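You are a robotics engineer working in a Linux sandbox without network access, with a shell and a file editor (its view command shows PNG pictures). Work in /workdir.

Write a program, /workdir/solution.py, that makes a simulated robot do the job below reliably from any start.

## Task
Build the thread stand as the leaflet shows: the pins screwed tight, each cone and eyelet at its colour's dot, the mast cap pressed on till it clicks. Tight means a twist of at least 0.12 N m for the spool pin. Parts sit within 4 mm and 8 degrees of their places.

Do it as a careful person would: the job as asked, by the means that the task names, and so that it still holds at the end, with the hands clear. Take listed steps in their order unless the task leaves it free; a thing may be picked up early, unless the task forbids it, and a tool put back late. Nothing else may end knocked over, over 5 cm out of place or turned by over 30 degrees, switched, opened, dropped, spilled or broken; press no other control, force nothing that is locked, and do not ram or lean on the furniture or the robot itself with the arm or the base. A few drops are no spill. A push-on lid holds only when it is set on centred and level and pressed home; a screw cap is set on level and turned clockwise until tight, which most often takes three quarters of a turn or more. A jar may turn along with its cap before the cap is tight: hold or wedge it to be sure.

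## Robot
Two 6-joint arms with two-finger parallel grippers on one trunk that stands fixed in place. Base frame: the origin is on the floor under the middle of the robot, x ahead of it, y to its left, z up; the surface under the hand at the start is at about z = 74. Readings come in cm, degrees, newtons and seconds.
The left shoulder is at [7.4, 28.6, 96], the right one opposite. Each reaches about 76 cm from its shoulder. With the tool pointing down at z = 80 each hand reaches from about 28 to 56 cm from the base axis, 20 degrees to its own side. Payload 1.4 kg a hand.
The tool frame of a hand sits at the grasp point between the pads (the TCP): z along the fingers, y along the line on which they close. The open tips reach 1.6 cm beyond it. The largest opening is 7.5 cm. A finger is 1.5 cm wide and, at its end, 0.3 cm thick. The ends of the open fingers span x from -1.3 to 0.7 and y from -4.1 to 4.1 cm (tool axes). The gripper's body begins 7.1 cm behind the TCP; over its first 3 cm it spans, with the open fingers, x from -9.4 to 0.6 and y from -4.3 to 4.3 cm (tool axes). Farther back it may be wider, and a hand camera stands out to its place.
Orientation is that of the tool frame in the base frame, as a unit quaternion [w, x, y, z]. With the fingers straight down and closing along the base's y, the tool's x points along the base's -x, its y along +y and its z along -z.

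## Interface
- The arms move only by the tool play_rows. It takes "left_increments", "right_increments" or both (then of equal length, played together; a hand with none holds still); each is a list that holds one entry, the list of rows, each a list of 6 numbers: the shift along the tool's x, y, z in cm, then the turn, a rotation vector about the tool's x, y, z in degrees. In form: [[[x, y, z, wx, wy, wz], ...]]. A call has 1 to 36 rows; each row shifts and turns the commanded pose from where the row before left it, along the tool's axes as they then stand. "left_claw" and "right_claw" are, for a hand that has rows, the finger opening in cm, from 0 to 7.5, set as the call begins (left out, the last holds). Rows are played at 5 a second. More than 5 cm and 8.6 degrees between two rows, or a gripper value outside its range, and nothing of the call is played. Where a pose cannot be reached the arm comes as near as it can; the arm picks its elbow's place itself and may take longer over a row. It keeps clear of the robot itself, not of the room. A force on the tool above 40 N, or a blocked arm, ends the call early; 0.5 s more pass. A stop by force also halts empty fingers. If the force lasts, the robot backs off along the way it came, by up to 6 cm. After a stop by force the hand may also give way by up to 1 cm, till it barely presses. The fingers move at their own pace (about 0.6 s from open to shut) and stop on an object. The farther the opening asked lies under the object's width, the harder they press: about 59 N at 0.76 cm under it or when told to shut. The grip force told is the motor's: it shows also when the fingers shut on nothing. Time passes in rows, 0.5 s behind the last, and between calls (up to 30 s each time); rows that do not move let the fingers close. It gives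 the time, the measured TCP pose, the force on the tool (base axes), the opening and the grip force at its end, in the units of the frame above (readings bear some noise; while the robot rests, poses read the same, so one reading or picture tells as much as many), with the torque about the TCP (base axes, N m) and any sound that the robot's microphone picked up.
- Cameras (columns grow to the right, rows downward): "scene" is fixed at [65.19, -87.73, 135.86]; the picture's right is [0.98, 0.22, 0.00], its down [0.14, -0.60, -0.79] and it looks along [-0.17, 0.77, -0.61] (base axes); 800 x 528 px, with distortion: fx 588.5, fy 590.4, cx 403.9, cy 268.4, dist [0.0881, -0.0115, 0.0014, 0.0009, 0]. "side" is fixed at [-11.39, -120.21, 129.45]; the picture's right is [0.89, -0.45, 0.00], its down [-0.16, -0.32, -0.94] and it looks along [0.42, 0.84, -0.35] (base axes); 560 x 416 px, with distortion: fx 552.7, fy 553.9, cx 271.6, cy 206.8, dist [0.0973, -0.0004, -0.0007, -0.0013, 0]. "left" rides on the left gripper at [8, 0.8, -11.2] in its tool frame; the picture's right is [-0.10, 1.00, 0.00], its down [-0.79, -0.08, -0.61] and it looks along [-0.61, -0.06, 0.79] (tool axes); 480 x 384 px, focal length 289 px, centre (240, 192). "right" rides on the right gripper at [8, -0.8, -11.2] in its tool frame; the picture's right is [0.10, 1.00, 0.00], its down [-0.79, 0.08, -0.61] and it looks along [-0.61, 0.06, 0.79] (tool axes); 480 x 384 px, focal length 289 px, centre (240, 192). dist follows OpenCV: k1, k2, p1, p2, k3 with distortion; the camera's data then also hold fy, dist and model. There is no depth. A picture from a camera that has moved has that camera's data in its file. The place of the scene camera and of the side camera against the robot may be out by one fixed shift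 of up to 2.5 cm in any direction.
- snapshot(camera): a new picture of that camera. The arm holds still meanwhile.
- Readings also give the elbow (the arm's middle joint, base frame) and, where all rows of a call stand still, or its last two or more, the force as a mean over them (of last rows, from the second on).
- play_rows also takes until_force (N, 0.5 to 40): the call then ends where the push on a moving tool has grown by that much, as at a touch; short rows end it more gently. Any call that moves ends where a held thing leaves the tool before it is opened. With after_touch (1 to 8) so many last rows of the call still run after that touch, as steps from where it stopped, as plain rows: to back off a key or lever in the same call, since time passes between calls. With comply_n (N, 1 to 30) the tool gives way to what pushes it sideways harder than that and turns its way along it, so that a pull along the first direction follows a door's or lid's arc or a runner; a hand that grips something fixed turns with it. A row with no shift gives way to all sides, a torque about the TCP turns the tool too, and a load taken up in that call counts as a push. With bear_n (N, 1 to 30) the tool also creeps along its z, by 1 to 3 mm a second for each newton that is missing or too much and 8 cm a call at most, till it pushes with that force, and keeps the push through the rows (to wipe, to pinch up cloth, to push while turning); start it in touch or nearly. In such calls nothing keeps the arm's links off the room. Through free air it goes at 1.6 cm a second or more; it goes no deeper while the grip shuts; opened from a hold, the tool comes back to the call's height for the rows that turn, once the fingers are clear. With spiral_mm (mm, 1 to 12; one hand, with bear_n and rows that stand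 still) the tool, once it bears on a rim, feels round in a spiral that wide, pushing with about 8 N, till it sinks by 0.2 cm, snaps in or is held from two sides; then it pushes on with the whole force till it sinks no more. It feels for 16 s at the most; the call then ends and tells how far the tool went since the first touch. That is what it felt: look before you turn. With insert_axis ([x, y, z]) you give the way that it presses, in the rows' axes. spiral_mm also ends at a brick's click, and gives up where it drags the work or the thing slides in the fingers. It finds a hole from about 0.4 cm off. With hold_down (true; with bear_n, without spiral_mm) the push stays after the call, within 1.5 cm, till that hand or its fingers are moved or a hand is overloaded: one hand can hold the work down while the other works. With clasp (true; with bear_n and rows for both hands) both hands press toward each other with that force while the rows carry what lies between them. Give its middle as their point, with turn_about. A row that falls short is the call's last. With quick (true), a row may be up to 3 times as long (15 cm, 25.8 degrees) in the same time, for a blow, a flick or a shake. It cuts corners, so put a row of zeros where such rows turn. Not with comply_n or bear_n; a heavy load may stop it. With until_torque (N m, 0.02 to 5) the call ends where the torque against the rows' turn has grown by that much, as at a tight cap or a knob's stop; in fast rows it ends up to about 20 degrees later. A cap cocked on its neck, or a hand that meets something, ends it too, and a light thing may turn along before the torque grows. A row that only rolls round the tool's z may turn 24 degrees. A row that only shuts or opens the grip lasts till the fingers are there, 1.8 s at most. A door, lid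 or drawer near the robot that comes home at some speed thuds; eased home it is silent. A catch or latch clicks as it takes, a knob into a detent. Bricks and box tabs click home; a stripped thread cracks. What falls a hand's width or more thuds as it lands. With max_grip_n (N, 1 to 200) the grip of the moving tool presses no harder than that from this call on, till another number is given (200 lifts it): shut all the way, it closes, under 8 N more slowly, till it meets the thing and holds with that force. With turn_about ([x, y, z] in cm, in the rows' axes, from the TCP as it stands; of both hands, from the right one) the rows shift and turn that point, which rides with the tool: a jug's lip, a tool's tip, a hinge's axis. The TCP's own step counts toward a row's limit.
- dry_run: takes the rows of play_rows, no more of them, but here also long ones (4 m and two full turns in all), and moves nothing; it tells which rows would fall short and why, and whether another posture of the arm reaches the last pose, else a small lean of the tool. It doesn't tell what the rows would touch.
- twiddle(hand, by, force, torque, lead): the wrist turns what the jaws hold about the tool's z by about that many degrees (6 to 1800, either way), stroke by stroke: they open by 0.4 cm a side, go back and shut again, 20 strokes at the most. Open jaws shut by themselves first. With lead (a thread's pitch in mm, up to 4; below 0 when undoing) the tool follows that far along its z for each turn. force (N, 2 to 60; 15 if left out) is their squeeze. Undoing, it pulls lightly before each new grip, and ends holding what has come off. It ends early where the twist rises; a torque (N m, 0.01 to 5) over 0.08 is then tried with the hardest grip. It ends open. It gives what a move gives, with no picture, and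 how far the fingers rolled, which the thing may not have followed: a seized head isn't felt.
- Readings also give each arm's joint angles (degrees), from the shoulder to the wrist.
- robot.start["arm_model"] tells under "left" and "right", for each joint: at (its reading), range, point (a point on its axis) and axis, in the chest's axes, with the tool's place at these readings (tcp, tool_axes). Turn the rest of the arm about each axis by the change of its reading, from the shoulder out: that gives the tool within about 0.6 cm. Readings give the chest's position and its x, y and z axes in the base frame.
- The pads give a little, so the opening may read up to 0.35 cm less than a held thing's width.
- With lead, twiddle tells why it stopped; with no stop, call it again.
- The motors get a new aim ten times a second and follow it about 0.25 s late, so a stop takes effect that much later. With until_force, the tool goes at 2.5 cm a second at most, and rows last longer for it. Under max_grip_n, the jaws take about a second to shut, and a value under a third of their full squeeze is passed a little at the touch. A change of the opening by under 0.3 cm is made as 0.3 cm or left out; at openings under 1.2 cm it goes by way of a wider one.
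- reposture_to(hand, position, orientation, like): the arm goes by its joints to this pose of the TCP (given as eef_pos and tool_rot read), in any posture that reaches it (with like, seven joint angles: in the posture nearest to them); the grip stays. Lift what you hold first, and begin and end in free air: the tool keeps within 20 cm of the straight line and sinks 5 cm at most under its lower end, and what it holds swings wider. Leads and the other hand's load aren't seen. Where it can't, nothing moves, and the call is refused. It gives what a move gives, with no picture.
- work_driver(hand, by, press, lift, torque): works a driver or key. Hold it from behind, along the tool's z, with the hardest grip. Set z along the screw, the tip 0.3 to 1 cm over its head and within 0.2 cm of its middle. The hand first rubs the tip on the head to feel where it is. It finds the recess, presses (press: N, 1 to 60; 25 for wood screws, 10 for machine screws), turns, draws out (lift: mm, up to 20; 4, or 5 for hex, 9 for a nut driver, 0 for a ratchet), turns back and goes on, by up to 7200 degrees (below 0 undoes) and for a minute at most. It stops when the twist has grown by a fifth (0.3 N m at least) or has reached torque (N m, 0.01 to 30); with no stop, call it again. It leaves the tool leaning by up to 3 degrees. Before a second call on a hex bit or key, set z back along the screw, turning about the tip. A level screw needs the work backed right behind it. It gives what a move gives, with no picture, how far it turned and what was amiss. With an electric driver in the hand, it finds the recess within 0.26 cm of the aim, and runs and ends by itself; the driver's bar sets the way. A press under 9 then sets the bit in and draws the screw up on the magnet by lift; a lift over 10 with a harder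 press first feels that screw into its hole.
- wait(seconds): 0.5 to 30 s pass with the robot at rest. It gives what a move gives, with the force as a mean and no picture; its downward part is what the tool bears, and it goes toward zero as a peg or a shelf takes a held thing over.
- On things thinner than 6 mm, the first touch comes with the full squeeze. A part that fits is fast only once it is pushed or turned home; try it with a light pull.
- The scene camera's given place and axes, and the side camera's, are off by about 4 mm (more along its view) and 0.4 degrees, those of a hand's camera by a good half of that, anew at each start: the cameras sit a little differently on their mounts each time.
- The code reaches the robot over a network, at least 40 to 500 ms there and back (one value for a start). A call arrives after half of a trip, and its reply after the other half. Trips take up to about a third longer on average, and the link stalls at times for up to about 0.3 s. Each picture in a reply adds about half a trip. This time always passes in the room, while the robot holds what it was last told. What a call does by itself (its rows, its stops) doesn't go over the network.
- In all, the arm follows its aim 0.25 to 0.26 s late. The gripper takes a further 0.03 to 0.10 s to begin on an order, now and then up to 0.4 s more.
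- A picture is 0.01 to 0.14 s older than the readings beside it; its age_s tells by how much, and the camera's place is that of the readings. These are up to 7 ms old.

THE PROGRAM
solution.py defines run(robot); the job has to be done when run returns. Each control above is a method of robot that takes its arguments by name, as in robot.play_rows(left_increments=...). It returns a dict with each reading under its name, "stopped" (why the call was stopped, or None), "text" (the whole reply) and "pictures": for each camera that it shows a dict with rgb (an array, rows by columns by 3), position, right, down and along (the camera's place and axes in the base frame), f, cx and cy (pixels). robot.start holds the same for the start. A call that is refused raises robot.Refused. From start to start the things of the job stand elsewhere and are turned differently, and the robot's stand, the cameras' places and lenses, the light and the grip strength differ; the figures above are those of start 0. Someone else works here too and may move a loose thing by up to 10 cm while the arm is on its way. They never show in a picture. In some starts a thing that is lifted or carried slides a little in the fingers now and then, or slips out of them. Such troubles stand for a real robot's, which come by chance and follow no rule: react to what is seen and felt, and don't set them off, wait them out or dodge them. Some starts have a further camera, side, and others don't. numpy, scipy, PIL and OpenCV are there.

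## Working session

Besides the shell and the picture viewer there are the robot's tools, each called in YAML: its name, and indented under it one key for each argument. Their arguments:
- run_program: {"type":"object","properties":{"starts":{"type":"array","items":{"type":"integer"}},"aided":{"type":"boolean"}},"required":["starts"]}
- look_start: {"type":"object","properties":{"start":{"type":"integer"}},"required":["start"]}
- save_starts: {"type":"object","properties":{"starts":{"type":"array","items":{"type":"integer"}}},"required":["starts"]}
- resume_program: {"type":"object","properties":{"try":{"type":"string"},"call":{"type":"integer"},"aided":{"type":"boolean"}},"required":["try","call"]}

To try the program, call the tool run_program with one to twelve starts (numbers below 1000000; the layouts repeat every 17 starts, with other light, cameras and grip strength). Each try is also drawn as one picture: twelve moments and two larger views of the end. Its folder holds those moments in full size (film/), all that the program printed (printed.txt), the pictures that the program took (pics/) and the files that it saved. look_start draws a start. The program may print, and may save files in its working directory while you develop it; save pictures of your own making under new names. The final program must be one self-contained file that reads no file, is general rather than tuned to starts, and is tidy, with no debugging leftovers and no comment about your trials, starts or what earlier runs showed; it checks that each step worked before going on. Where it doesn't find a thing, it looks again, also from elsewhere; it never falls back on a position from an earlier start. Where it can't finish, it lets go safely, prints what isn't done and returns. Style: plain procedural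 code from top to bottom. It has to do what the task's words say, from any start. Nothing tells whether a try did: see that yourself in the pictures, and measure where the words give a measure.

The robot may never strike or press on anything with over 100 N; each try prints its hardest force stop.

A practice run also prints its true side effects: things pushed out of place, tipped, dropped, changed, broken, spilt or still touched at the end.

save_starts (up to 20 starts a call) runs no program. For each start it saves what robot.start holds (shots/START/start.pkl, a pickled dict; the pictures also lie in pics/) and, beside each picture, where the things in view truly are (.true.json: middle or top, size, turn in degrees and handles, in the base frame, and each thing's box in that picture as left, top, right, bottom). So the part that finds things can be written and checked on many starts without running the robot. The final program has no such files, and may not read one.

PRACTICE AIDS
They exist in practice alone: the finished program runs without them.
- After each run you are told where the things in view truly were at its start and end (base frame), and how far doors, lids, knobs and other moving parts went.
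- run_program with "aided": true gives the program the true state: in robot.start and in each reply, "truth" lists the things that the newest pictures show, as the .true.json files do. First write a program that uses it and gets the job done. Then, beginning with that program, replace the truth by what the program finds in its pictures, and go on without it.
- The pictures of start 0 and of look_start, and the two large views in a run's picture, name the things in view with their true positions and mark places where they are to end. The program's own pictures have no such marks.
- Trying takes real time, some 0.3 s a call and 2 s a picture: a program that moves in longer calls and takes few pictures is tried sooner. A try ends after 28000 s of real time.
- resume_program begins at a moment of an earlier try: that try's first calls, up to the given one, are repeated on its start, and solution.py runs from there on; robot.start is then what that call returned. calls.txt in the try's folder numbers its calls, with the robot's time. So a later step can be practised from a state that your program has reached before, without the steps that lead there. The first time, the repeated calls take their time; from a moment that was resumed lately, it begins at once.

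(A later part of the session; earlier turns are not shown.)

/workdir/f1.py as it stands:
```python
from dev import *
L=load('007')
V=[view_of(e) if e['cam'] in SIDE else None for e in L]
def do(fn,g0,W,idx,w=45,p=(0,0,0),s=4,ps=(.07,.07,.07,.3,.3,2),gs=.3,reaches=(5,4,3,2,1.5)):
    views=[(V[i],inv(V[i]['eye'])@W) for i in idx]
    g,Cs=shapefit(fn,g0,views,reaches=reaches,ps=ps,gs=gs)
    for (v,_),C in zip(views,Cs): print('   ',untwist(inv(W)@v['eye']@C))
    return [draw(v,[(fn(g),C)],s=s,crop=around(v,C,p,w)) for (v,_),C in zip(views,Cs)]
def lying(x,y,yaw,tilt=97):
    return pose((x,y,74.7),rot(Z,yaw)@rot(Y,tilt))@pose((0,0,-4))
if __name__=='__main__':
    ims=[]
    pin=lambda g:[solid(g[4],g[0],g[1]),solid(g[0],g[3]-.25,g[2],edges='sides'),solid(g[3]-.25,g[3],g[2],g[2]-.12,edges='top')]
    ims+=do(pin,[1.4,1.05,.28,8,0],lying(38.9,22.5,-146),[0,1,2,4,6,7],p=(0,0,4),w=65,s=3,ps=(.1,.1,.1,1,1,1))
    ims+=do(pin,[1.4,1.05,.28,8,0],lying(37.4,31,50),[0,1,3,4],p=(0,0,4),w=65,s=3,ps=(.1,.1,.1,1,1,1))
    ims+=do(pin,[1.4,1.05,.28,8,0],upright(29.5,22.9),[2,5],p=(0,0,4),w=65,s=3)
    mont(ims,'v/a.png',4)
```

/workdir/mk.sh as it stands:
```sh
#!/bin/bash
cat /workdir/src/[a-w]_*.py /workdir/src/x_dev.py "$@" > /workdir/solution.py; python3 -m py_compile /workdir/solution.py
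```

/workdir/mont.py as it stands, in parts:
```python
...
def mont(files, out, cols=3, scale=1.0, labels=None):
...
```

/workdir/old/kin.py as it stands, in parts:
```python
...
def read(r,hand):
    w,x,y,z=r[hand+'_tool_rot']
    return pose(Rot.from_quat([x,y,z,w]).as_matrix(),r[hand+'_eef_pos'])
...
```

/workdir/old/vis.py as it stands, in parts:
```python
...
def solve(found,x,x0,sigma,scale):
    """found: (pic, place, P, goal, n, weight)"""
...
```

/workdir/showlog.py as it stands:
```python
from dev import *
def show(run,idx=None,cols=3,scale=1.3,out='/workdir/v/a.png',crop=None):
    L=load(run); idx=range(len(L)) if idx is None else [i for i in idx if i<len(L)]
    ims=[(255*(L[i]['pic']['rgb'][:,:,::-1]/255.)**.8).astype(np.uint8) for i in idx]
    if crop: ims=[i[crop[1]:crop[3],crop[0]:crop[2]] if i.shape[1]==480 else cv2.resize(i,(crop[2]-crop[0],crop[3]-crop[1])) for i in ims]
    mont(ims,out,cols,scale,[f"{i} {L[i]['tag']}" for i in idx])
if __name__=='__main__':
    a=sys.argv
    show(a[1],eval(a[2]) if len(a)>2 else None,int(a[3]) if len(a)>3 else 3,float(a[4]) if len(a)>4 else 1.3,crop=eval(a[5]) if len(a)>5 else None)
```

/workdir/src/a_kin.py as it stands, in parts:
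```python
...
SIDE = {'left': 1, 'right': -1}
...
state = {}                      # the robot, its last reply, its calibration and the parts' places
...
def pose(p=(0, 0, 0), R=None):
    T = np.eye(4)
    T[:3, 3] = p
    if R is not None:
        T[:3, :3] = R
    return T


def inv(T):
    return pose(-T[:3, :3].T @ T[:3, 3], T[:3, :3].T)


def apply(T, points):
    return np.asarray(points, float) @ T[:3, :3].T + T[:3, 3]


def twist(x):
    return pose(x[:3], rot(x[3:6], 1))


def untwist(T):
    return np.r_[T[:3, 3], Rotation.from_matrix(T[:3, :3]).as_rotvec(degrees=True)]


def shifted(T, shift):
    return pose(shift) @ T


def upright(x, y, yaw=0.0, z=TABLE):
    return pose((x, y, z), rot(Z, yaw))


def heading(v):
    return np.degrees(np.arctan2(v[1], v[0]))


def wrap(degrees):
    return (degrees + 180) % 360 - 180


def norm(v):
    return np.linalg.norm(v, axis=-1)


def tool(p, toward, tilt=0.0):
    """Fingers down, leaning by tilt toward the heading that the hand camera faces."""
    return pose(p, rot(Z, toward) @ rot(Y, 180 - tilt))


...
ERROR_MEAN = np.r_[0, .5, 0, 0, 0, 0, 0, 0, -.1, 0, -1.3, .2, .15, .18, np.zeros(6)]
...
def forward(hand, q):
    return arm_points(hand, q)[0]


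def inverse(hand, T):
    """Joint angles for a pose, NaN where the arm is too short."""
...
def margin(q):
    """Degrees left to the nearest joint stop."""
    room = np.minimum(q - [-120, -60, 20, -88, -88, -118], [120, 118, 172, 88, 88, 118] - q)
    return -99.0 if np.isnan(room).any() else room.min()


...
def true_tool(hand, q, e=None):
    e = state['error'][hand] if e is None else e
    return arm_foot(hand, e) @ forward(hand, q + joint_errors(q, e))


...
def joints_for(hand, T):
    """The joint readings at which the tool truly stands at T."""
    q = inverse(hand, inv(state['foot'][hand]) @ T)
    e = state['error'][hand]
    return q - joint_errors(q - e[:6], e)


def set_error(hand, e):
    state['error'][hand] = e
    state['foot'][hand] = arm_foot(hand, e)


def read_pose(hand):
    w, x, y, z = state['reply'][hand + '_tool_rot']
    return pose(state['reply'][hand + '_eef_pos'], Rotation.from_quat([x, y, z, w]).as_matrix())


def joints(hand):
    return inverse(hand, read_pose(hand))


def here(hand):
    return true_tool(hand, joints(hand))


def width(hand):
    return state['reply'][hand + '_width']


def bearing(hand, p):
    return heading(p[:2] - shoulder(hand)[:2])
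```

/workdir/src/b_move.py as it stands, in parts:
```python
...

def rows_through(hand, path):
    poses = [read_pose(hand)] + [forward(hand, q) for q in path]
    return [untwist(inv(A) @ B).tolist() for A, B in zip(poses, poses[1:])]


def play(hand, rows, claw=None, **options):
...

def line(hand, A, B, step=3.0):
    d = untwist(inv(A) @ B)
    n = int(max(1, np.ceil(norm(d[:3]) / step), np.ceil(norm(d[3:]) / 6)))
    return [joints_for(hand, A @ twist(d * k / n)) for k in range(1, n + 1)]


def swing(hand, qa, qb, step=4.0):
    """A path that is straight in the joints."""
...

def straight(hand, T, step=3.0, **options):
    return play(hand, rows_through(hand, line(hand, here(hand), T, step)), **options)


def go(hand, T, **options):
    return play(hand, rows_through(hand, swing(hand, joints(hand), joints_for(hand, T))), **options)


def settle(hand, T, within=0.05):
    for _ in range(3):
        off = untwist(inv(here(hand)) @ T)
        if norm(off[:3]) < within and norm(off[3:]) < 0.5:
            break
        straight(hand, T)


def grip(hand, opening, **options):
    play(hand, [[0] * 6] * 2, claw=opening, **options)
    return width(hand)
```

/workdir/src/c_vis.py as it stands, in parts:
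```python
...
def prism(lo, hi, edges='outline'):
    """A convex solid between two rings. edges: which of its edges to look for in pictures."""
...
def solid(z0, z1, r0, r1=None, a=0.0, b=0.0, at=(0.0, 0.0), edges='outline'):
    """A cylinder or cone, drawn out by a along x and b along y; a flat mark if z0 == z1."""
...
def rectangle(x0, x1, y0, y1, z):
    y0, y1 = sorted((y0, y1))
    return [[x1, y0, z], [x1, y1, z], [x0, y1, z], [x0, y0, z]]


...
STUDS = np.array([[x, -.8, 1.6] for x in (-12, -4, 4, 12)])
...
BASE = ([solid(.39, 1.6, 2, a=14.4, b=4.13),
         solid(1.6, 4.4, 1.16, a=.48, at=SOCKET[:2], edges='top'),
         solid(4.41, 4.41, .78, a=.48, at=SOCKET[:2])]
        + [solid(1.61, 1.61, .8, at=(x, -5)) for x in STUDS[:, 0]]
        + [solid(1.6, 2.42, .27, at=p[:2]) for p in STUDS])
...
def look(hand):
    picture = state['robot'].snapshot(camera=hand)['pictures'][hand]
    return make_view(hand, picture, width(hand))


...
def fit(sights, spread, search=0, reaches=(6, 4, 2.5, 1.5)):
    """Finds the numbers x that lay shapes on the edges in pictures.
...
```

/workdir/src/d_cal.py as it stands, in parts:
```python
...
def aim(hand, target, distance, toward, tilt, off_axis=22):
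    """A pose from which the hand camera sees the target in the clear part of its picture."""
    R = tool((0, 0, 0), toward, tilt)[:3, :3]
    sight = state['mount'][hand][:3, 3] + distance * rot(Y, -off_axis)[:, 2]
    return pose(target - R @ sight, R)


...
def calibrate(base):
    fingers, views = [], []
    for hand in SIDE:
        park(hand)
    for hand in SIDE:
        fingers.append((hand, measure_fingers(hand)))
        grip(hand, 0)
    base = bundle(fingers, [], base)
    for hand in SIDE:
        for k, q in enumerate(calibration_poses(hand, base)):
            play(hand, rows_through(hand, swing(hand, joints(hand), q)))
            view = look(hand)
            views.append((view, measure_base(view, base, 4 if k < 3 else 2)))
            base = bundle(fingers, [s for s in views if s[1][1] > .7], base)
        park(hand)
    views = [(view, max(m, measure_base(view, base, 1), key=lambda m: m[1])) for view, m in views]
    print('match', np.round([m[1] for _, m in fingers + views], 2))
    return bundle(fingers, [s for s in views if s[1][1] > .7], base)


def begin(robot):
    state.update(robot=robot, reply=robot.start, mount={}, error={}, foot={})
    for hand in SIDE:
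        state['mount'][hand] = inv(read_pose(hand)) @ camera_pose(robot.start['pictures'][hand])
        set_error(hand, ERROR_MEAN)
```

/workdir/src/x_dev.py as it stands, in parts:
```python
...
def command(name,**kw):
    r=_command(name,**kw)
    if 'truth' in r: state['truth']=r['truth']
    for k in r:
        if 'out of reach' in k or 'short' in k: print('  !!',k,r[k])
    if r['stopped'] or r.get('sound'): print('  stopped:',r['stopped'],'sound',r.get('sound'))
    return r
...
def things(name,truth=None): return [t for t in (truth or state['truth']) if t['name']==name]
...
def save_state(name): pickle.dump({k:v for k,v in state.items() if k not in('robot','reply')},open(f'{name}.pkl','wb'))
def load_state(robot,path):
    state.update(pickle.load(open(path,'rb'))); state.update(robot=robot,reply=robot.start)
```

View /workdir/v/b.png

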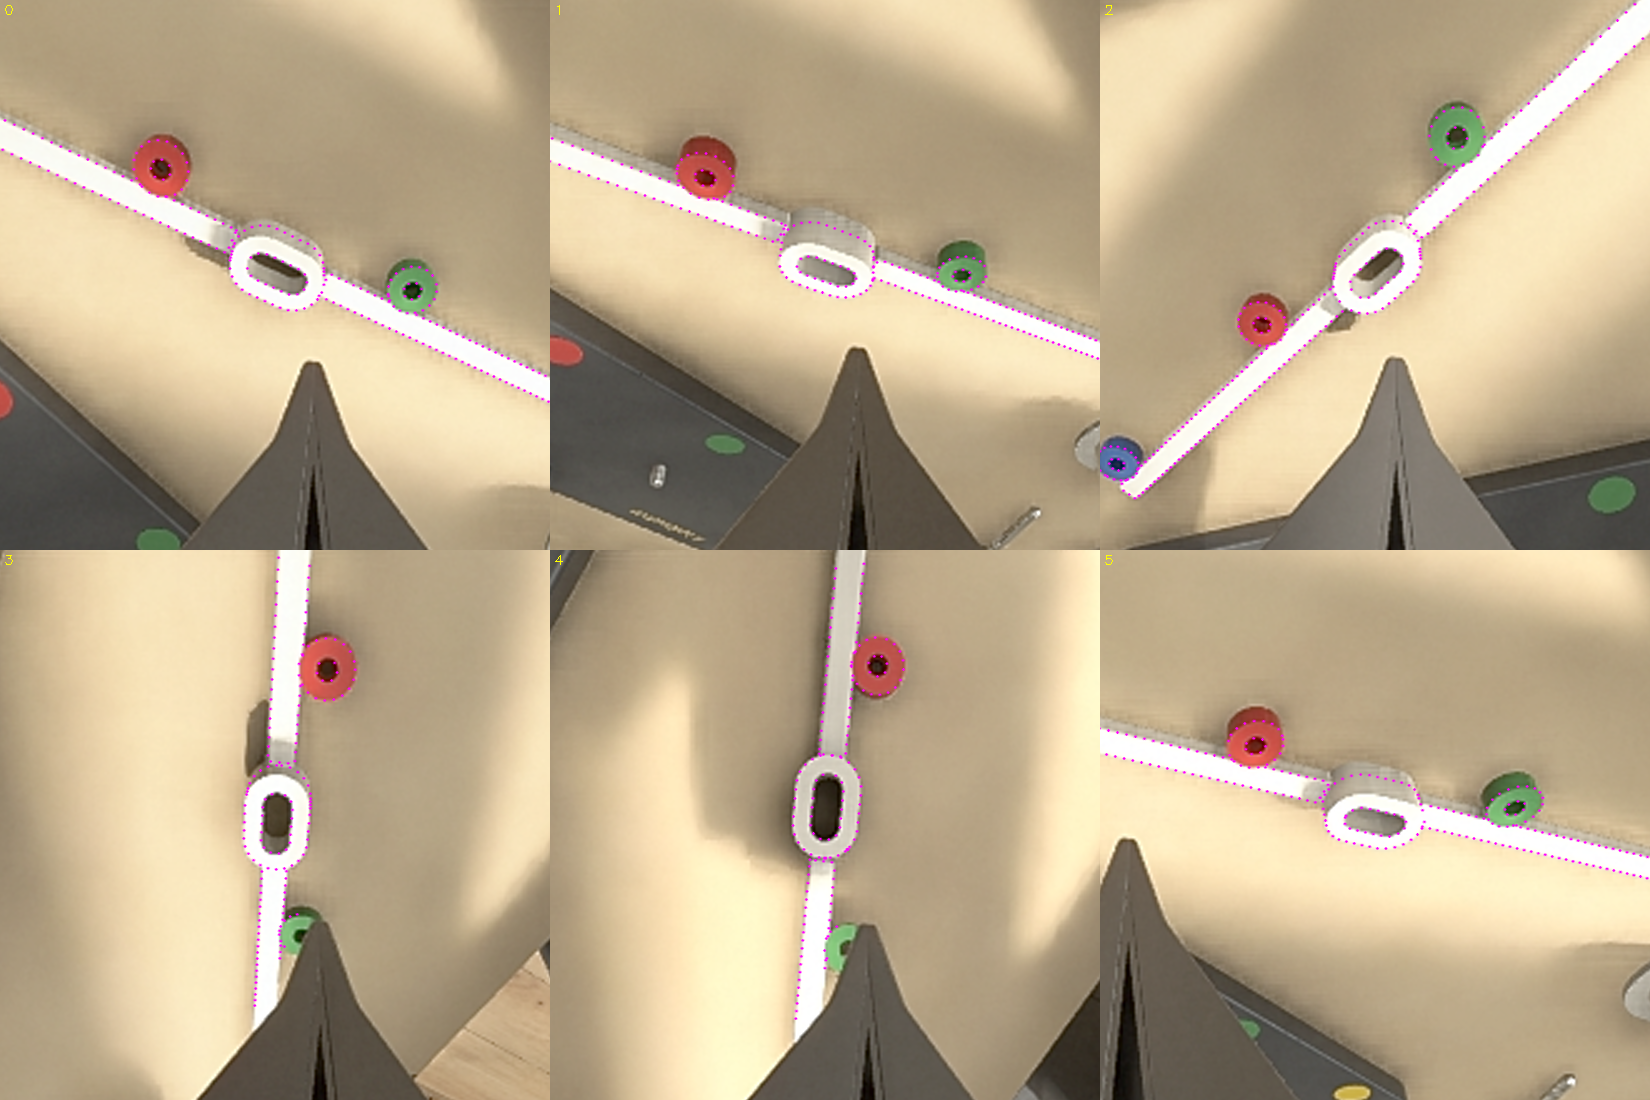

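```bash
cd /workdir && cat > f2.py <<'EOF'
from f1 import *
ims=[]
tube=lambda g:[solid(3,g[0],g[1],a=g[2],edges='top'),solid(g[0]+.01,g[0]+.01,g[3],a=g[2])]
ims+=do(tube,[13.3,.7,.48,.5],upright(33.2,-34,-119),[20,21,23,24],p=(0,0,11),w=45,s=4.5,ps=(.15,.15,.1,.2,.2,1),reaches=(6,4,3,2,1.5),gs=.2)
ext=lambda g:[solid(4,g[0],g[1],a=.48,edges='top'),solid(g[0],g[2],g[3],a=.48,edges='top'),solid(g[2],g[4],g[5],edges='top')]
ims+=do(ext,[11.2,.7,12.4,.38,13.4,.3],upright(30.2,-39.6,-119),[20,21,22,23],p=(0,0,11),w=45,s=4.5,ps=(.15,.15,.1,.2,.2,1),reaches=(6,4,3,2,1.5),gs=.2)
# cap
def ray(v,uv): d=v['eye'][:3,:3]@np.r_[(np.array(uv)-v['centre'])/v['f'],1]; return v['eye'][:3,3],d/norm(d)
def meet(rs):
    A=sum(np.eye(3)-np.outer(d,d) for o,d in rs); return np.linalg.solve(A,sum((np.eye(3)-np.outer(d,d))@o for o,d in rs))
c=meet([ray(V[20],(391,20)),ray(V[22],(305,169)),ray(V[24],(263,24)),ray(V[25],(312,70))]); print(c)
cap=lambda g:[solid(0,g[0],g[1]),solid(g[0],g[2],g[1],g[3],edges='top')]
ims+=do(cap,[1.4,.9,1.8,.7],upright(*c[:2]),[20,22,24,25],p=(0,0,1),w=22.5,s=9,ps=(.15,.15,.1,.2,.2,1),reaches=(6,4,3,2,1.5),gs=.3)
mont(ims,'v/b.png',4)
EOF
python3 f2.py
```

```text
g [13.26  0.54  0.65  0.39] med res [0.24 0.17 0.26 0.14]
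    [ 0.15  0.02 -0.    0.01  0.02  0.21]
    [ 0.06  0.01  0.   -0.01  0.02  0.13]
    [ 0.06  0.05  0.   -0.02  0.01 -0.14]
    [-0.08  0.03 -0.01  0.01 -0.    0.14]
g [11.36  0.68 12.21  0.62 13.46  0.3 ] med res [0.14 0.12 0.47 0.13]
    [ 0.11 -0.   -0.01  0.01  0.01  0.04]
    [ 0.04 -0.03  0.03  0.02 -0.06  0.01]
    [ 0.11  0.07 -0.02 -0.01  0.05 -0.01]
    [ 0.05  0.05  0.01 -0.01  0.02  0.06]
[ 29.9  -21.48  74.62]
g [1.46 0.93 1.79 0.68] med res [0.22 0.07 0.18 0.06]
    [-0.05 -0.1  -0.02  0.    0.   -0.  ]
    [-0.1  -0.01 -0.01  0.   -0.   -0.  ]
    [-0.    0.05  0.01 -0.    0.01  0.  ]
    [-0.   -0.05 -0.02  0.    0.   -0.06]
```

View /workdir/v/b.png

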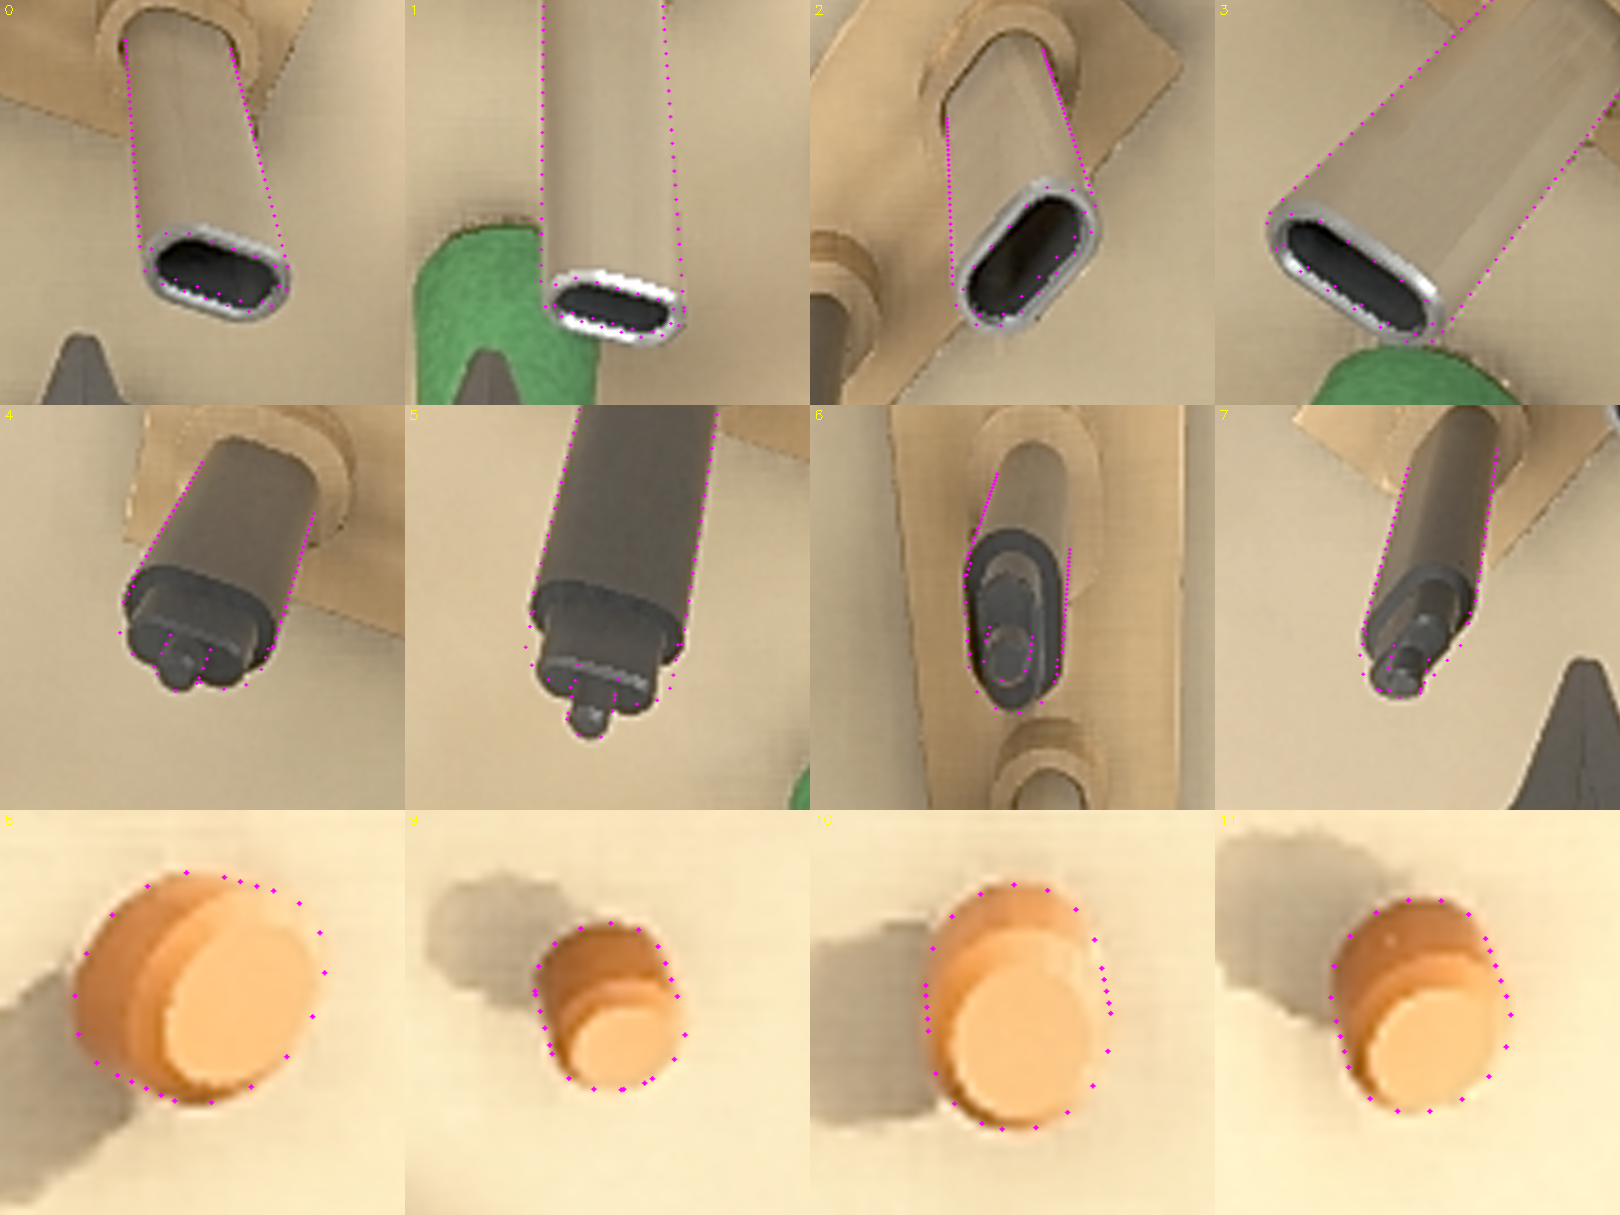

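```bash
cd /workdir
cat > src/e_parts.py <<'EOF'


# ---------------------------------------------------------------- the parts

PIN = [solid(0, 1.4, 1.09), solid(1.4, 7.75, .3, edges='sides'), solid(7.75, 8, .3, .16, edges='top')]
HOLDER = [solid(0, .25, 2.76), solid(.25, 4.25, 2.02, 1.53, edges='top'), solid(4.26, 4.26, .33)]
CONE = [solid(0, 1.05, 2.25), solid(1.05, 9.8, 2.78, 2.05), solid(9.8, 10.2, 2.05, 1.73),
        solid(10.2, 11, 1.46, 1.42, edges='top'), solid(11.01, 11.01, 1.16)]
TUBE = [solid(0, 12.5, .7, a=.5), solid(12.51, 12.51, .45, a=.5)]
EXTENSION = [solid(0, 2, .42, a=.5, edges='foot'), solid(2, 10.4, .7, a=.5),
             solid(10.4, 11.6, .38, a=.5, edges='top'), solid(11.6, 12.6, .3, edges='top')]
GUIDE = ([solid(0, 1.4, .92, a=.48, edges='top'), solid(1.41, 1.41, .42, a=.48)]
         + [prism(rectangle(*x, -.38, .38, .59), rectangle(*x, -.38, .38, .6))
            for x in ((-12.95, -1.4), (1.4, 12.95))]
         + [solid(0, .6, .74, at=(x, -1.04)) for x in STUDS[:, 0]]
         + [solid(.61, .61, .27, at=(x, -1.04)) for x in STUDS[:, 0]])
CAP = [solid(0, 1.45, .92), solid(1.45, 1.8, .92, .68, edges='top')]


def locate(views, shape, guess, spread, search=0, reaches=(6, 4, 2.5, 1.5)):
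    """A part's pose from pictures; spread is how far it may lie from the guess, in its own axes."""
    sights = [(v, shape, lambda x, C=inv(v['eye']) @ guess: C @ twist(x)) for v in views]
    x, match, _ = fit(sights, np.maximum(spread, 1e-3), search, reaches)
    return guess @ twist(x), match
EOF
cat > src/t6.py <<'EOF'
def F(hand):
    r=state['reply']; return f"t={r['time']:.0f} p={here(hand)[:3,3]} F={r[hand+'_wrist_force']} M={r[hand+'_wrist_torque']} w={width(hand)} g={r[hand+'_grasp_force']}"
def tr(name,near):
    L=things(name); t=min(L,key=lambda t:norm(np.array(t['centre'][:2])-near[:2])); return t['centre'],t['yaw'],t['tilt']
def run(robot):
    load_state(robot,'/workdir/runs/006_start15/cal.pkl')
    h='left'; p=np.array([29.5,22.9,74])
    go(h,tool((33,25,93),0,0))
    b=bearing(h,p)+20
    go(h,aim(h,p+[0,0,1],24,b,0)); v=look(h,'pin')
    W,m=locate([v],PIN,upright(*p[:2]),[1,1,.05,0,0,0],search=10); print('pin',W[:3,3],m)
    G=tool(W[:3,3]+[0,0,1.75],b)@pose((-.05,0,0))
    straight(h,shifted(G,[0,0,9]),claw=3.6); straight(h,shifted(G,[0,0,1.5])); settle(h,shifted(G,[0,0,1.5]))
    v=look(h,'pre'); W,m=locate([v],PIN,W,[.3,.3,.05,0,0,0]); print('pin',W[:3,3],m)
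    G=tool(W[:3,3]+[0,0,1.75],b)@pose((-.05,0,0))
    straight(h,G,step=.5); settle(h,G); print(F(h))
    grip(h,0); print(F(h)); H=inv(here(h))@W
    straight(h,shifted(G,[0,0,9])); print(F(h))
    v=look(h,'held'); W2,m=locate([v],PIN,here(h)@H,[.2,.2,.1,3,3,0]); print('held',untwist(inv(here(h)@H)@W2),m)
    base=state['base']; S=apply(base,STUDS[0]); b=bearing(h,S)+30
    P=upright(*S[:2],b-heading(G[:,0])+180,S[2]+.82)
    T=P@inv(H); print(margin(joints_for(h,T)),joints_for(h,T),heading(T[:,0]))
    go(h,shifted(T,[0,0,7])); straight(h,shifted(T,[0,0,1.0])); settle(h,shifted(T,[0,0,1.0]))
    v=look(h,'over'); B,m=locate([v],BASE,base,[.3,.3,.1,.2,.2,.3]); print('base',untwist(inv(base)@B),m)
    state.update(H=H,T=T,S=S); save_state('s')
    for k in range(8):
        straight(h,shifted(T,[0,0,.3-.15*k]),step=.1); print(F(h))
    look(h,'on'); print(tr('spool pin',S),tr('thread stand base',S))
EOF
./mk.sh src/t6.py
```

```text
(no output)
```

resume_program:
  try: "006_start15"
  call: 36
  aided: true

```text
start 15: the program ran to its end; ended at 89 s after 28 calls; force stops 0; side effects: ts pin2 is still touched; picture: runs/008_start15/film.png
truly, at the start (base frame, cm): thread stand base middle [47.2, 0.0, 76.2], turned -91.0 degrees; cone holder middle [61.5, -10.2, 76.2], turned -152.0 degrees; thread cone middle [57.4, -45.2, 79.5], turned 27.0 degrees; cone holder middle [28.7, 16.1, 76.2], turned 18.0 degrees; thread cone middle [45.6, -37.9, 79.5], turned -11.0 degrees; cone holder middle [42.3, 48.1, 76.2], turned 10.0 degrees; thread cone middle [72.4, -28.5, 79.5], turned 56.0 degrees; cone holder middle [54.6, 32.9, 76.2], turned 2.0 degrees; thread cone middle [41.5, -23.0, 79.5], turned 24.0 degrees; mast tube middle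 [33.2, -34.0, 81.0], turned -119.0 degrees; mast extension middle [30.2, -39.6, 81.1], turned -119.0 degrees; thread guide middle [31.7, -1.7, 74.7], turned -63.0 degrees; spool pin middle [49.5, 21.3, 74.7], turned 157.0 degrees; spool pin middle [38.9, 22.5, 74.7], turned -146.0 degrees; spool pin middle [29.5, 22.9, 78.0], turned -109.0 degrees; spool pin middle [37.4, 31.0, 74.7], turned 50.0 degrees
truly, at the end (base frame, cm): thread stand base middle [47.2, 0.0, 76.2], turned -91.0 degrees; cone holder middle [61.5, -10.2, 76.2], turned -152.0 degrees; thread cone middle [57.4, -45.2, 79.5], turned 27.0 degrees; cone holder middle [28.7, 16.1, 76.2], turned 18.0 degrees; thread cone middle [45.6, -37.9, 79.5], turned -11.0 degrees; cone holder middle [42.3, 48.1, 76.2], turned 10.0 degrees; thread cone middle [72.4, -28.5, 79.5], turned 56.0 degrees; cone holder middle [54.6, 32.9, 76.2], turned 2.0 degrees; thread cone middle [41.5, -23.0, 79.5], turned 24.0 degrees; mast tube middle [33.2, -34.0, 81.0], turned -119.0 degrees; mast extension middle [30.2, -39.6, 81.1], turned -119.0 degrees; thread guide middle [31.7, -1.7, 74.7], turned -63.0 degrees; spool pin middle [49.5, 21.3, 74.7], turned 157.0 degrees; spool pin middle [38.9, 22.5, 74.7], turned -146.0 degrees; spool pin middle [46.7, 12.0, 80.2], turned -115.0 degrees; spool pin middle [37.4, 31.0, 74.7], turned 50.0 degrees
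pin [29.42 22.91 74.  ] 0.7830882
pin [29.39 23.06 74.  ] 0.7492629
t=68 p=[29.43 23.03 75.78] F=[2.1, 0.6, -1.1] M=[-0.01, -0.02, -0.01] w=3.6 g=0.0
t=70 p=[29.43 23.04 75.81] F=[-0.2, -0.4, 1.5] M=[0.01, 0.0, -0.02] w=2.07 g=54.2
t=71 p=[29.43 23.08 84.72] F=[-0.4, 0.8, -3.4] M=[-0.03, -0.03, -0.03] w=2.07 g=54.1
held [-0.01  0.01 -0.02 -0.05  0.44  0.  ] 0.85365856
30.206901419106188 [-21.14  57.61  64.13  57.79   1.47 -25.42] -173.92886307024557
base [-0.04 -0.08 -0.06 -0.03  0.06 -0.16] 0.57469743
t=79 p=[46.71 12.04 78.56] F=[1.9, -0.3, -0.6] M=[0.04, 0.03, 0.01] w=2.07 g=54.4
t=81 p=[46.75 11.98 78.32] F=[-8.9, 3.5, 1.2] M=[0.03, -0.04, -0.04] w=2.07 g=53.9
t=82 p=[46.75 12.06 78.29] F=[-4.6, 1.5, -0.5] M=[-0.01, 0.03, 0.05] w=2.05 g=54.0
t=83 p=[46.85 11.99 78.08] F=[-4.5, 2.3, -1.6] M=[-0.01, -0.03, -0.02] w=2.05 g=54.2
t=84 p=[46.85 12.01 78.06] F=[5.6, -2.4, 1.6] M=[0.02, 0.01, 0.03] w=2.05 g=53.3
t=85 p=[46.83 12.   78.02] F=[5.7, -2.2, 4.7] M=[0.19, 0.12, -0.02] w=2.05 g=54.0
t=87 p=[46.82 12.03 77.89] F=[-2.7, 0.8, 9.7] M=[0.14, -0.09, 0.03] w=2.05 g=53.7
t=88 p=[46.79 12.   77.81] F=[-3.2, 1.6, 14.0] M=[0.05, -0.16, 0.0] w=2.05 g=54.0
([46.7, 12.0, 80.2], -115.0, 0) ([47.2, 0.0, 76.2], -91.0, 0)
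```

```bash
cd /workdir && tail -5 runs/008_start15/calls.txt | cut -c1-200; python3 showlog.py 008 "range(5)" 3 2.2 "(120,60,360,260)"
```

```text
60 84.1 s play_rows
61 85.3 s play_rows
62 86.8 s play_rows
63 88.5 s play_rows
64 88.6 s snapshot
```

View /workdir/v/a.png

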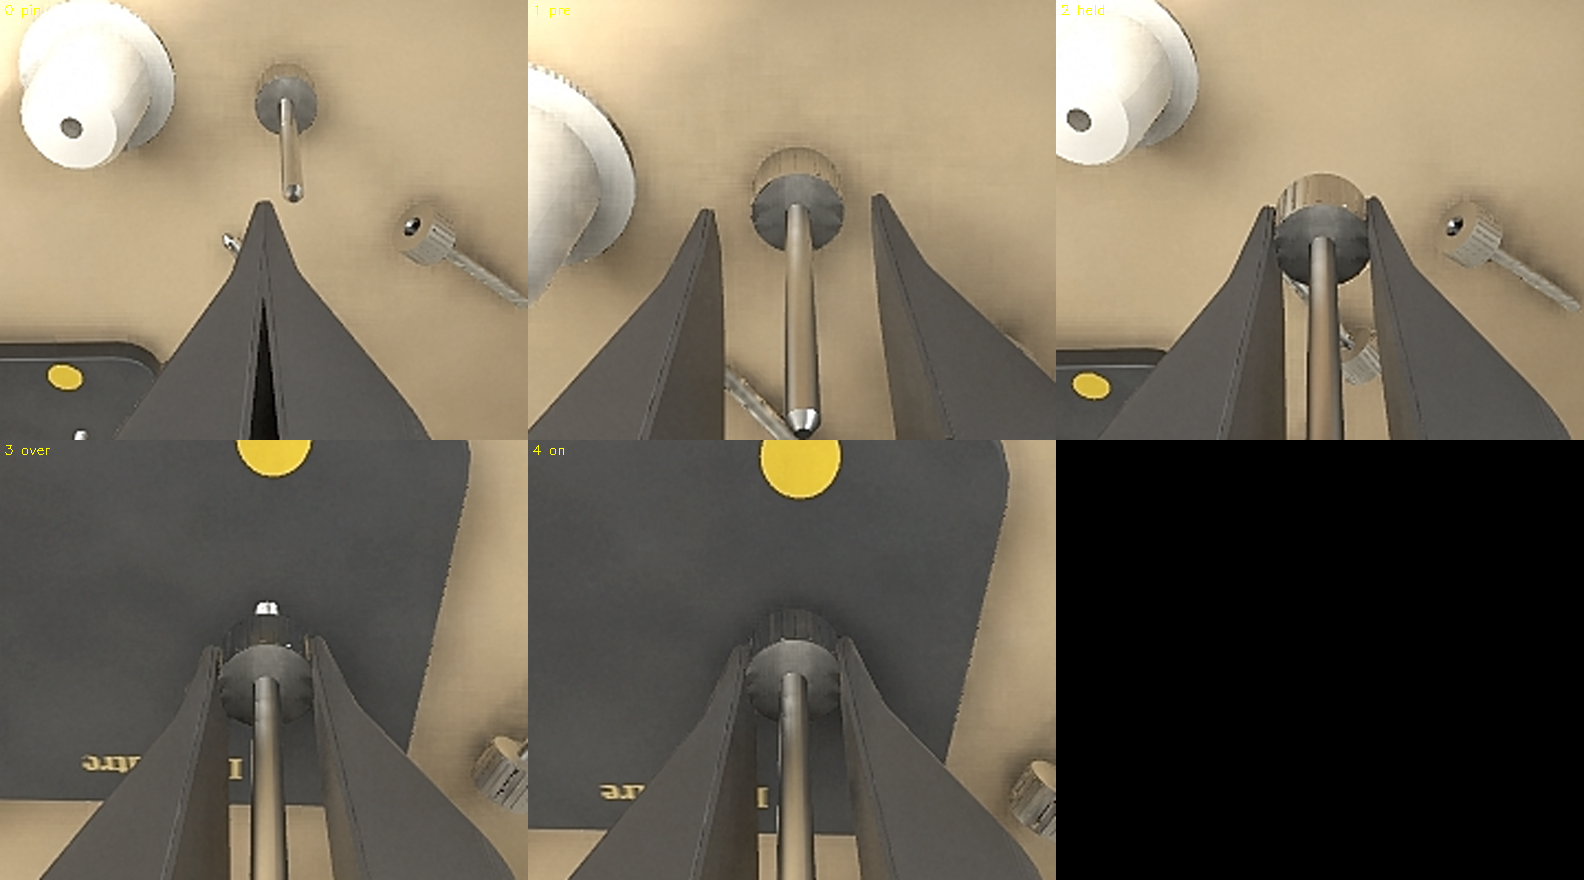

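```bash
cd /workdir && cat >> src/x_dev.py <<'EOF'
def F(hand):
    r=state['reply']; return f"t={r['time']:.0f} p={here(hand)[:3,3]} F={r.get(hand+'_mean force') or r[hand+'_wrist_force']} M={r[hand+'_wrist_torque']} w={width(hand)} g={r[hand+'_grasp_force']}"
def tr(name,near):
    L=things(name)
    if not L: return None
    t=min(L,key=lambda t:norm(np.array(t['centre'][:2])-near[:2])); return t['centre'],t['yaw'],t['tilt']
def extra():
    r=state['reply']; return {k:v for k,v in r.items() if not k.startswith(('left_','right_','chest','text','pictures','truth','time')) and v is not None}
EOF
cat > src/t7.py <<'EOF'
def run(robot):
    load_state(robot,'/workdir/runs/008_start15/s.pkl')
    h='left'; S=state['S']
    for k in range(2):
        play(h,[[0]*6]*3); print('still',F(h))
    play(h,[[0,0,-.1,0,0,0]]+[[0]*6]*2); print('up',F(h))
    for k in range(5):
        r=command('twiddle',hand=h,by=180,lead=1.5,force=30)
        print(F(h),heading(here(h)[:,0]),extra()); 
        if k==0: print(r['text'][:900])
        look(h,'tw'); print('   ',tr('spool pin',S),tr('thread stand base',S))
EOF
./mk.sh src/t7.py
```

```text
(no output)
```

resume_program:
  try: "008_start15"
  call: 64
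  aided: true

```text
start 15: the program ran to its end; ended at 154 s after 13 calls; force stops 0; side effects: ts pin2 is still touched; picture: runs/009_start15/film.png
truly, at the start (base frame, cm): thread stand base middle [47.2, 0.0, 76.2], turned -91.0 degrees; cone holder middle [61.5, -10.2, 76.2], turned -152.0 degrees; thread cone middle [57.4, -45.2, 79.5], turned 27.0 degrees; cone holder middle [28.7, 16.1, 76.2], turned 18.0 degrees; thread cone middle [45.6, -37.9, 79.5], turned -11.0 degrees; cone holder middle [42.3, 48.1, 76.2], turned 10.0 degrees; thread cone middle [72.4, -28.5, 79.5], turned 56.0 degrees; cone holder middle [54.6, 32.9, 76.2], turned 2.0 degrees; thread cone middle [41.5, -23.0, 79.5], turned 24.0 degrees; mast tube middle [33.2, -34.0, 81.0], turned -119.0 degrees; mast extension middle [30.2, -39.6, 81.1], turned -119.0 degrees; thread guide middle [31.7, -1.7, 74.7], turned -63.0 degrees; spool pin middle [49.5, 21.3, 74.7], turned 157.0 degrees; spool pin middle [38.9, 22.5, 74.7], turned -146.0 degrees; spool pin middle [29.5, 22.9, 78.0], turned -109.0 degrees; spool pin middle [37.4, 31.0, 74.7], turned 50.0 degrees
truly, at the end (base frame, cm): thread stand base middle [47.2, 0.0, 76.2], turned -91.0 degrees; cone holder middle [61.5, -10.2, 76.2], turned -152.0 degrees; thread cone middle [57.4, -45.2, 79.5], turned 27.0 degrees; cone holder middle [28.7, 16.1, 76.2], turned 18.0 degrees; thread cone middle [45.6, -37.9, 79.5], turned -11.0 degrees; cone holder middle [42.3, 48.1, 76.2], turned 10.0 degrees; thread cone middle [72.4, -28.5, 79.5], turned 56.0 degrees; cone holder middle [54.6, 32.9, 76.2], turned 2.0 degrees; thread cone middle [41.5, -23.0, 79.5], turned 24.0 degrees; mast tube middle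 [33.2, -34.0, 81.0], turned -119.0 degrees; mast extension middle [30.2, -39.6, 81.1], turned -119.0 degrees; thread guide middle [31.7, -1.7, 74.7], turned -63.0 degrees; spool pin middle [49.5, 21.3, 74.7], turned 157.0 degrees; spool pin middle [38.9, 22.5, 74.7], turned -146.0 degrees; spool pin middle [46.7, 12.0, 80.2], turned 134.0 degrees; spool pin middle [37.4, 31.0, 74.7], turned 50.0 degrees
ill t=91 p=[46.78 11.99 77.84] F=[-2.14, 0.95, 14.29] M=[0.12, -0.12, -0.01] w=2.05 g=53.9
up t=92 p=[46.77 11.98 77.84] F=[0.56, -0.26, 13.32] M=[0.12, -0.07, -0.02] w=2.05 g=54.3
  stopped: the arm has no room for the strokes sound None
t=119 p=[46.24 11.56 77.75] F=[2.9, -1.8, -0.2] M=[0.01, 0.05, -0.03] w=2.09 g=26.8 34.210609801117585 {'stopped': 'the arm has no room for the strokes', 'fingers rolled': 133.0, 'strokes': 5}
time: 119.0
left_eef_pos: [46.15, 10.97, 77.82]
left_tool_rot: [0.016, 0.96, 0.279, -0.002]
left_wrist_force: [2.9, -1.8, -0.2]
left_wrist_torque: [0.01, 0.05, -0.03]
left_width: 2.09
left_grasp_force: 26.8
left_joint angles: [29.8, 43.7, 0.0, 91.5, 43.7, 88.5, -117.7]
left_elbow: [23.59, 19.9, 115.1]
right_eef_pos: [26.74, -39.73, 98.94]
right_tool_rot: [0.072, 0.091, 0.993, -0.003]
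right_wrist_force: [-0.2, 0.7, 0.1]
right_wrist_torque: [-0.01, -0.02, 0.0]
right_width: 0.0
right_grasp_force: 41.4
right_joint angles: [-24.2, -7.3, 0.0, 108.4, 71.0, 87.7, -13.5]
right_elbow: [4.8, -29.4, 122.19]
chest position: [0.0, -0.01, 96.01]
chest axes: [[1.0, 0.0, 0.0], [0.0, 1.0, 0.0], [0.0, 0.0, 1.0]]
fingers rolled: 133.0
strokes: 5
stopped: the arm has no room for the strokes
    ([46.7, 12.0, 80.2], 116.0, 0) ([47.2, 0.0, 76.2], -91.0, 0)
  stopped: the grip shut on nothing sound None
t=147 p=[45.26 11.16 77.45] F=[0.07, -0.04, 0.85] M=[0.0, 0.05, 0.02] w=0.0 g=0.1 33.59065397180272 {'stopped': 'the grip shut on nothing', 'fingers rolled': 2.0, 'strokes': 2}
    ([46.7, 12.0, 80.2], 134.0, 0) ([47.2, 0.0, 76.2], -91.0, 0)
  stopped: the jaws are shut, and hold nothing sound None
t=149 p=[45.25 11.16 77.45] F=[0.19, -0.17, 0.88] M=[0.0, 0.04, 0.02] w=0.0 g=0.0 33.5906570344723 {'stopped': 'the jaws are shut, and hold nothing', 'fingers rolled': 0.0, 'strokes': 0}
    ([46.7, 12.0, 80.2], 134.0, 0) ([47.2, 0.0, 76.2], -91.0, 0)
  stopped: the jaws are shut, and hold nothing sound None
t=152 p=[45.25 11.16 77.44] F=[0.01, -0.17, 0.73] M=[0.01, 0.06, 0.03] w=0.0 g=0.0 33.5906570344723 {'stopped': 'the jaws are shut, and hold nothing', 'fingers rolled': 0.0, 'strokes': 0}
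    ([46.7, 12.0, 80.2], 134.0, 0) ([47.2, 0.0, 76.2], -91.0, 0)
  stopped: the jaws are shut, and hold nothing sound None
t=154 p=[45.25 11.17 77.44] F=[0.01, 0.07, 0.34] M=[0.02, 0.05, 0.02] w=0.0 g=0.0 33.590651884113534 {'stopped': 'the jaws are shut, and hold nothing', 'fingers rolled': 0.0, 'strokes': 0}
    ([46.7, 12.0, 80.2], 134.0, 0) ([47.2, 0.0, 76.2], -91.0, 0)
```

```bash
cd /workdir
python3 - <<'EOF'
s=open('src/b_move.py').read()
a=s.index('def rows_through'); b=s.index('def line')
s=s[:a]+'''def play(hand, path, claw=None, **options):
    """Leads the arm through joint readings, one a row, from where it was last told to be."""
    if claw is not None:
        options[hand + '_claw'] = float(np.clip(claw, 0, 7.5))
    poses = [state['told'][hand]] + [forward(hand, q) for q in path]
    rows = [untwist(inv(A) @ B).tolist() for A, B in zip(poses, poses[1:])]
    state['told'][hand] = poses[-1]
    for i in range(0, len(rows), 36):
        reply = command('play_rows', **{hand + '_increments': [rows[i:i + 36]]}, **options)
        if reply['stopped']:
            state['told'][hand] = read_pose(hand)
            break
    return reply


def told(hand):
    return true_tool(hand, inverse(hand, state['told'][hand]))


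'''+s[b:]
a=s.index('def straight')
s=s[:a]+'''def straight(hand, T, step=3.0, **options):
    return play(hand, line(hand, told(hand), T, step), **options)


def go(hand, T, **options):
    state['told'][hand] = read_pose(hand)
    return play(hand, swing(hand, joints(hand), joints_for(hand, T)), **options)


def settle(hand, T, within=0.05):
    for _ in range(3):
        off = untwist(inv(here(hand)) @ T)
        if norm(off[:3]) < within and norm(off[3:]) < 0.5:
            break
        state['told'][hand] = read_pose(hand)
        straight(hand, T)


def grip(hand, opening, **options):
    play(hand, [inverse(hand, state['told'][hand])] * 2, claw=opening, **options)
    return width(hand)
'''
open('src/b_move.py','w').write(s)
s=open('src/d_cal.py').read()
s=s.replace("play(hand, rows_through(hand, swing(hand, joints(hand), q)))","go(hand, true_tool(hand, q))")
s=s.replace("mount={}, error={}, foot={})","mount={}, error={}, foot={}, told={})").replace("        set_error(hand, ERROR_MEAN)\n","        state['told'][hand] = read_pose(hand)\n        set_error(hand, ERROR_MEAN)\n")
open('src/d_cal.py','w').write(s)
s=open('src/x_dev.py').read()
s=s.replace("state.update(robot=robot,reply=robot.start)","state.update(robot=robot,reply=robot.start)\n    if 'told' not in state: state['told']={h:read_pose(h) for h in SIDE}")
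open('src/x_dev.py','w').write(s)
EOF
cat > src/t7.py <<'EOF'
def run(robot):
    load_state(robot,'/workdir/runs/008_start15/s.pkl')
    h='left'; S=state['S'].copy(); T=state['T']; S[:2]=[46.68,12.02]
    state['told'][h]=shifted(read_pose(h),[0,0,-.95])
    at=lambda th,z: tool((S[0],S[1],z),th)@pose((-.05,0,0))
    ok=[th for th in range(-180,180,5) if margin(joints_for(h,at(th,77.6)))>4]; print(ok[0],ok[-1])
    lo,hi=max(ok[0],-95),min(ok[-1],45)
    th=heading(T[:,0])+180; z=77.75
    arc=lambda a,b,z0,z1:[joints_for(h,at(a+(b-a)*k/n,z0+(z1-z0)*k/n)) for n in [int(abs(b-a)/7.5)+1] for k in range(1,n+1)]
    straight(h,at(th,z)); print(F(h)); th=wrap(th)
    for k in range(14):
        r=play(h,arc(th,lo,z,z-.04),until_torque=.15); z-=.04
        print('turn',F(h),round(wrap(heading(here(h)[:,0])+180)),tr('spool pin',S),extra())
        if r['stopped']: break
        grip(h,3.4); play(h,arc(lo,hi,z,z)); a=here(h)[:3,3]; grip(h,0); th=hi
        print('   back',a,F(h))
        if k%3==0: look(h,'tw'); print('   ',tr('spool pin',S),tr('thread stand base',S))
    look(h,'tw'); print('   ',tr('spool pin',S),tr('thread stand base',S))
EOF
./mk.sh src/t7.py
```

```text
(no output)
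```

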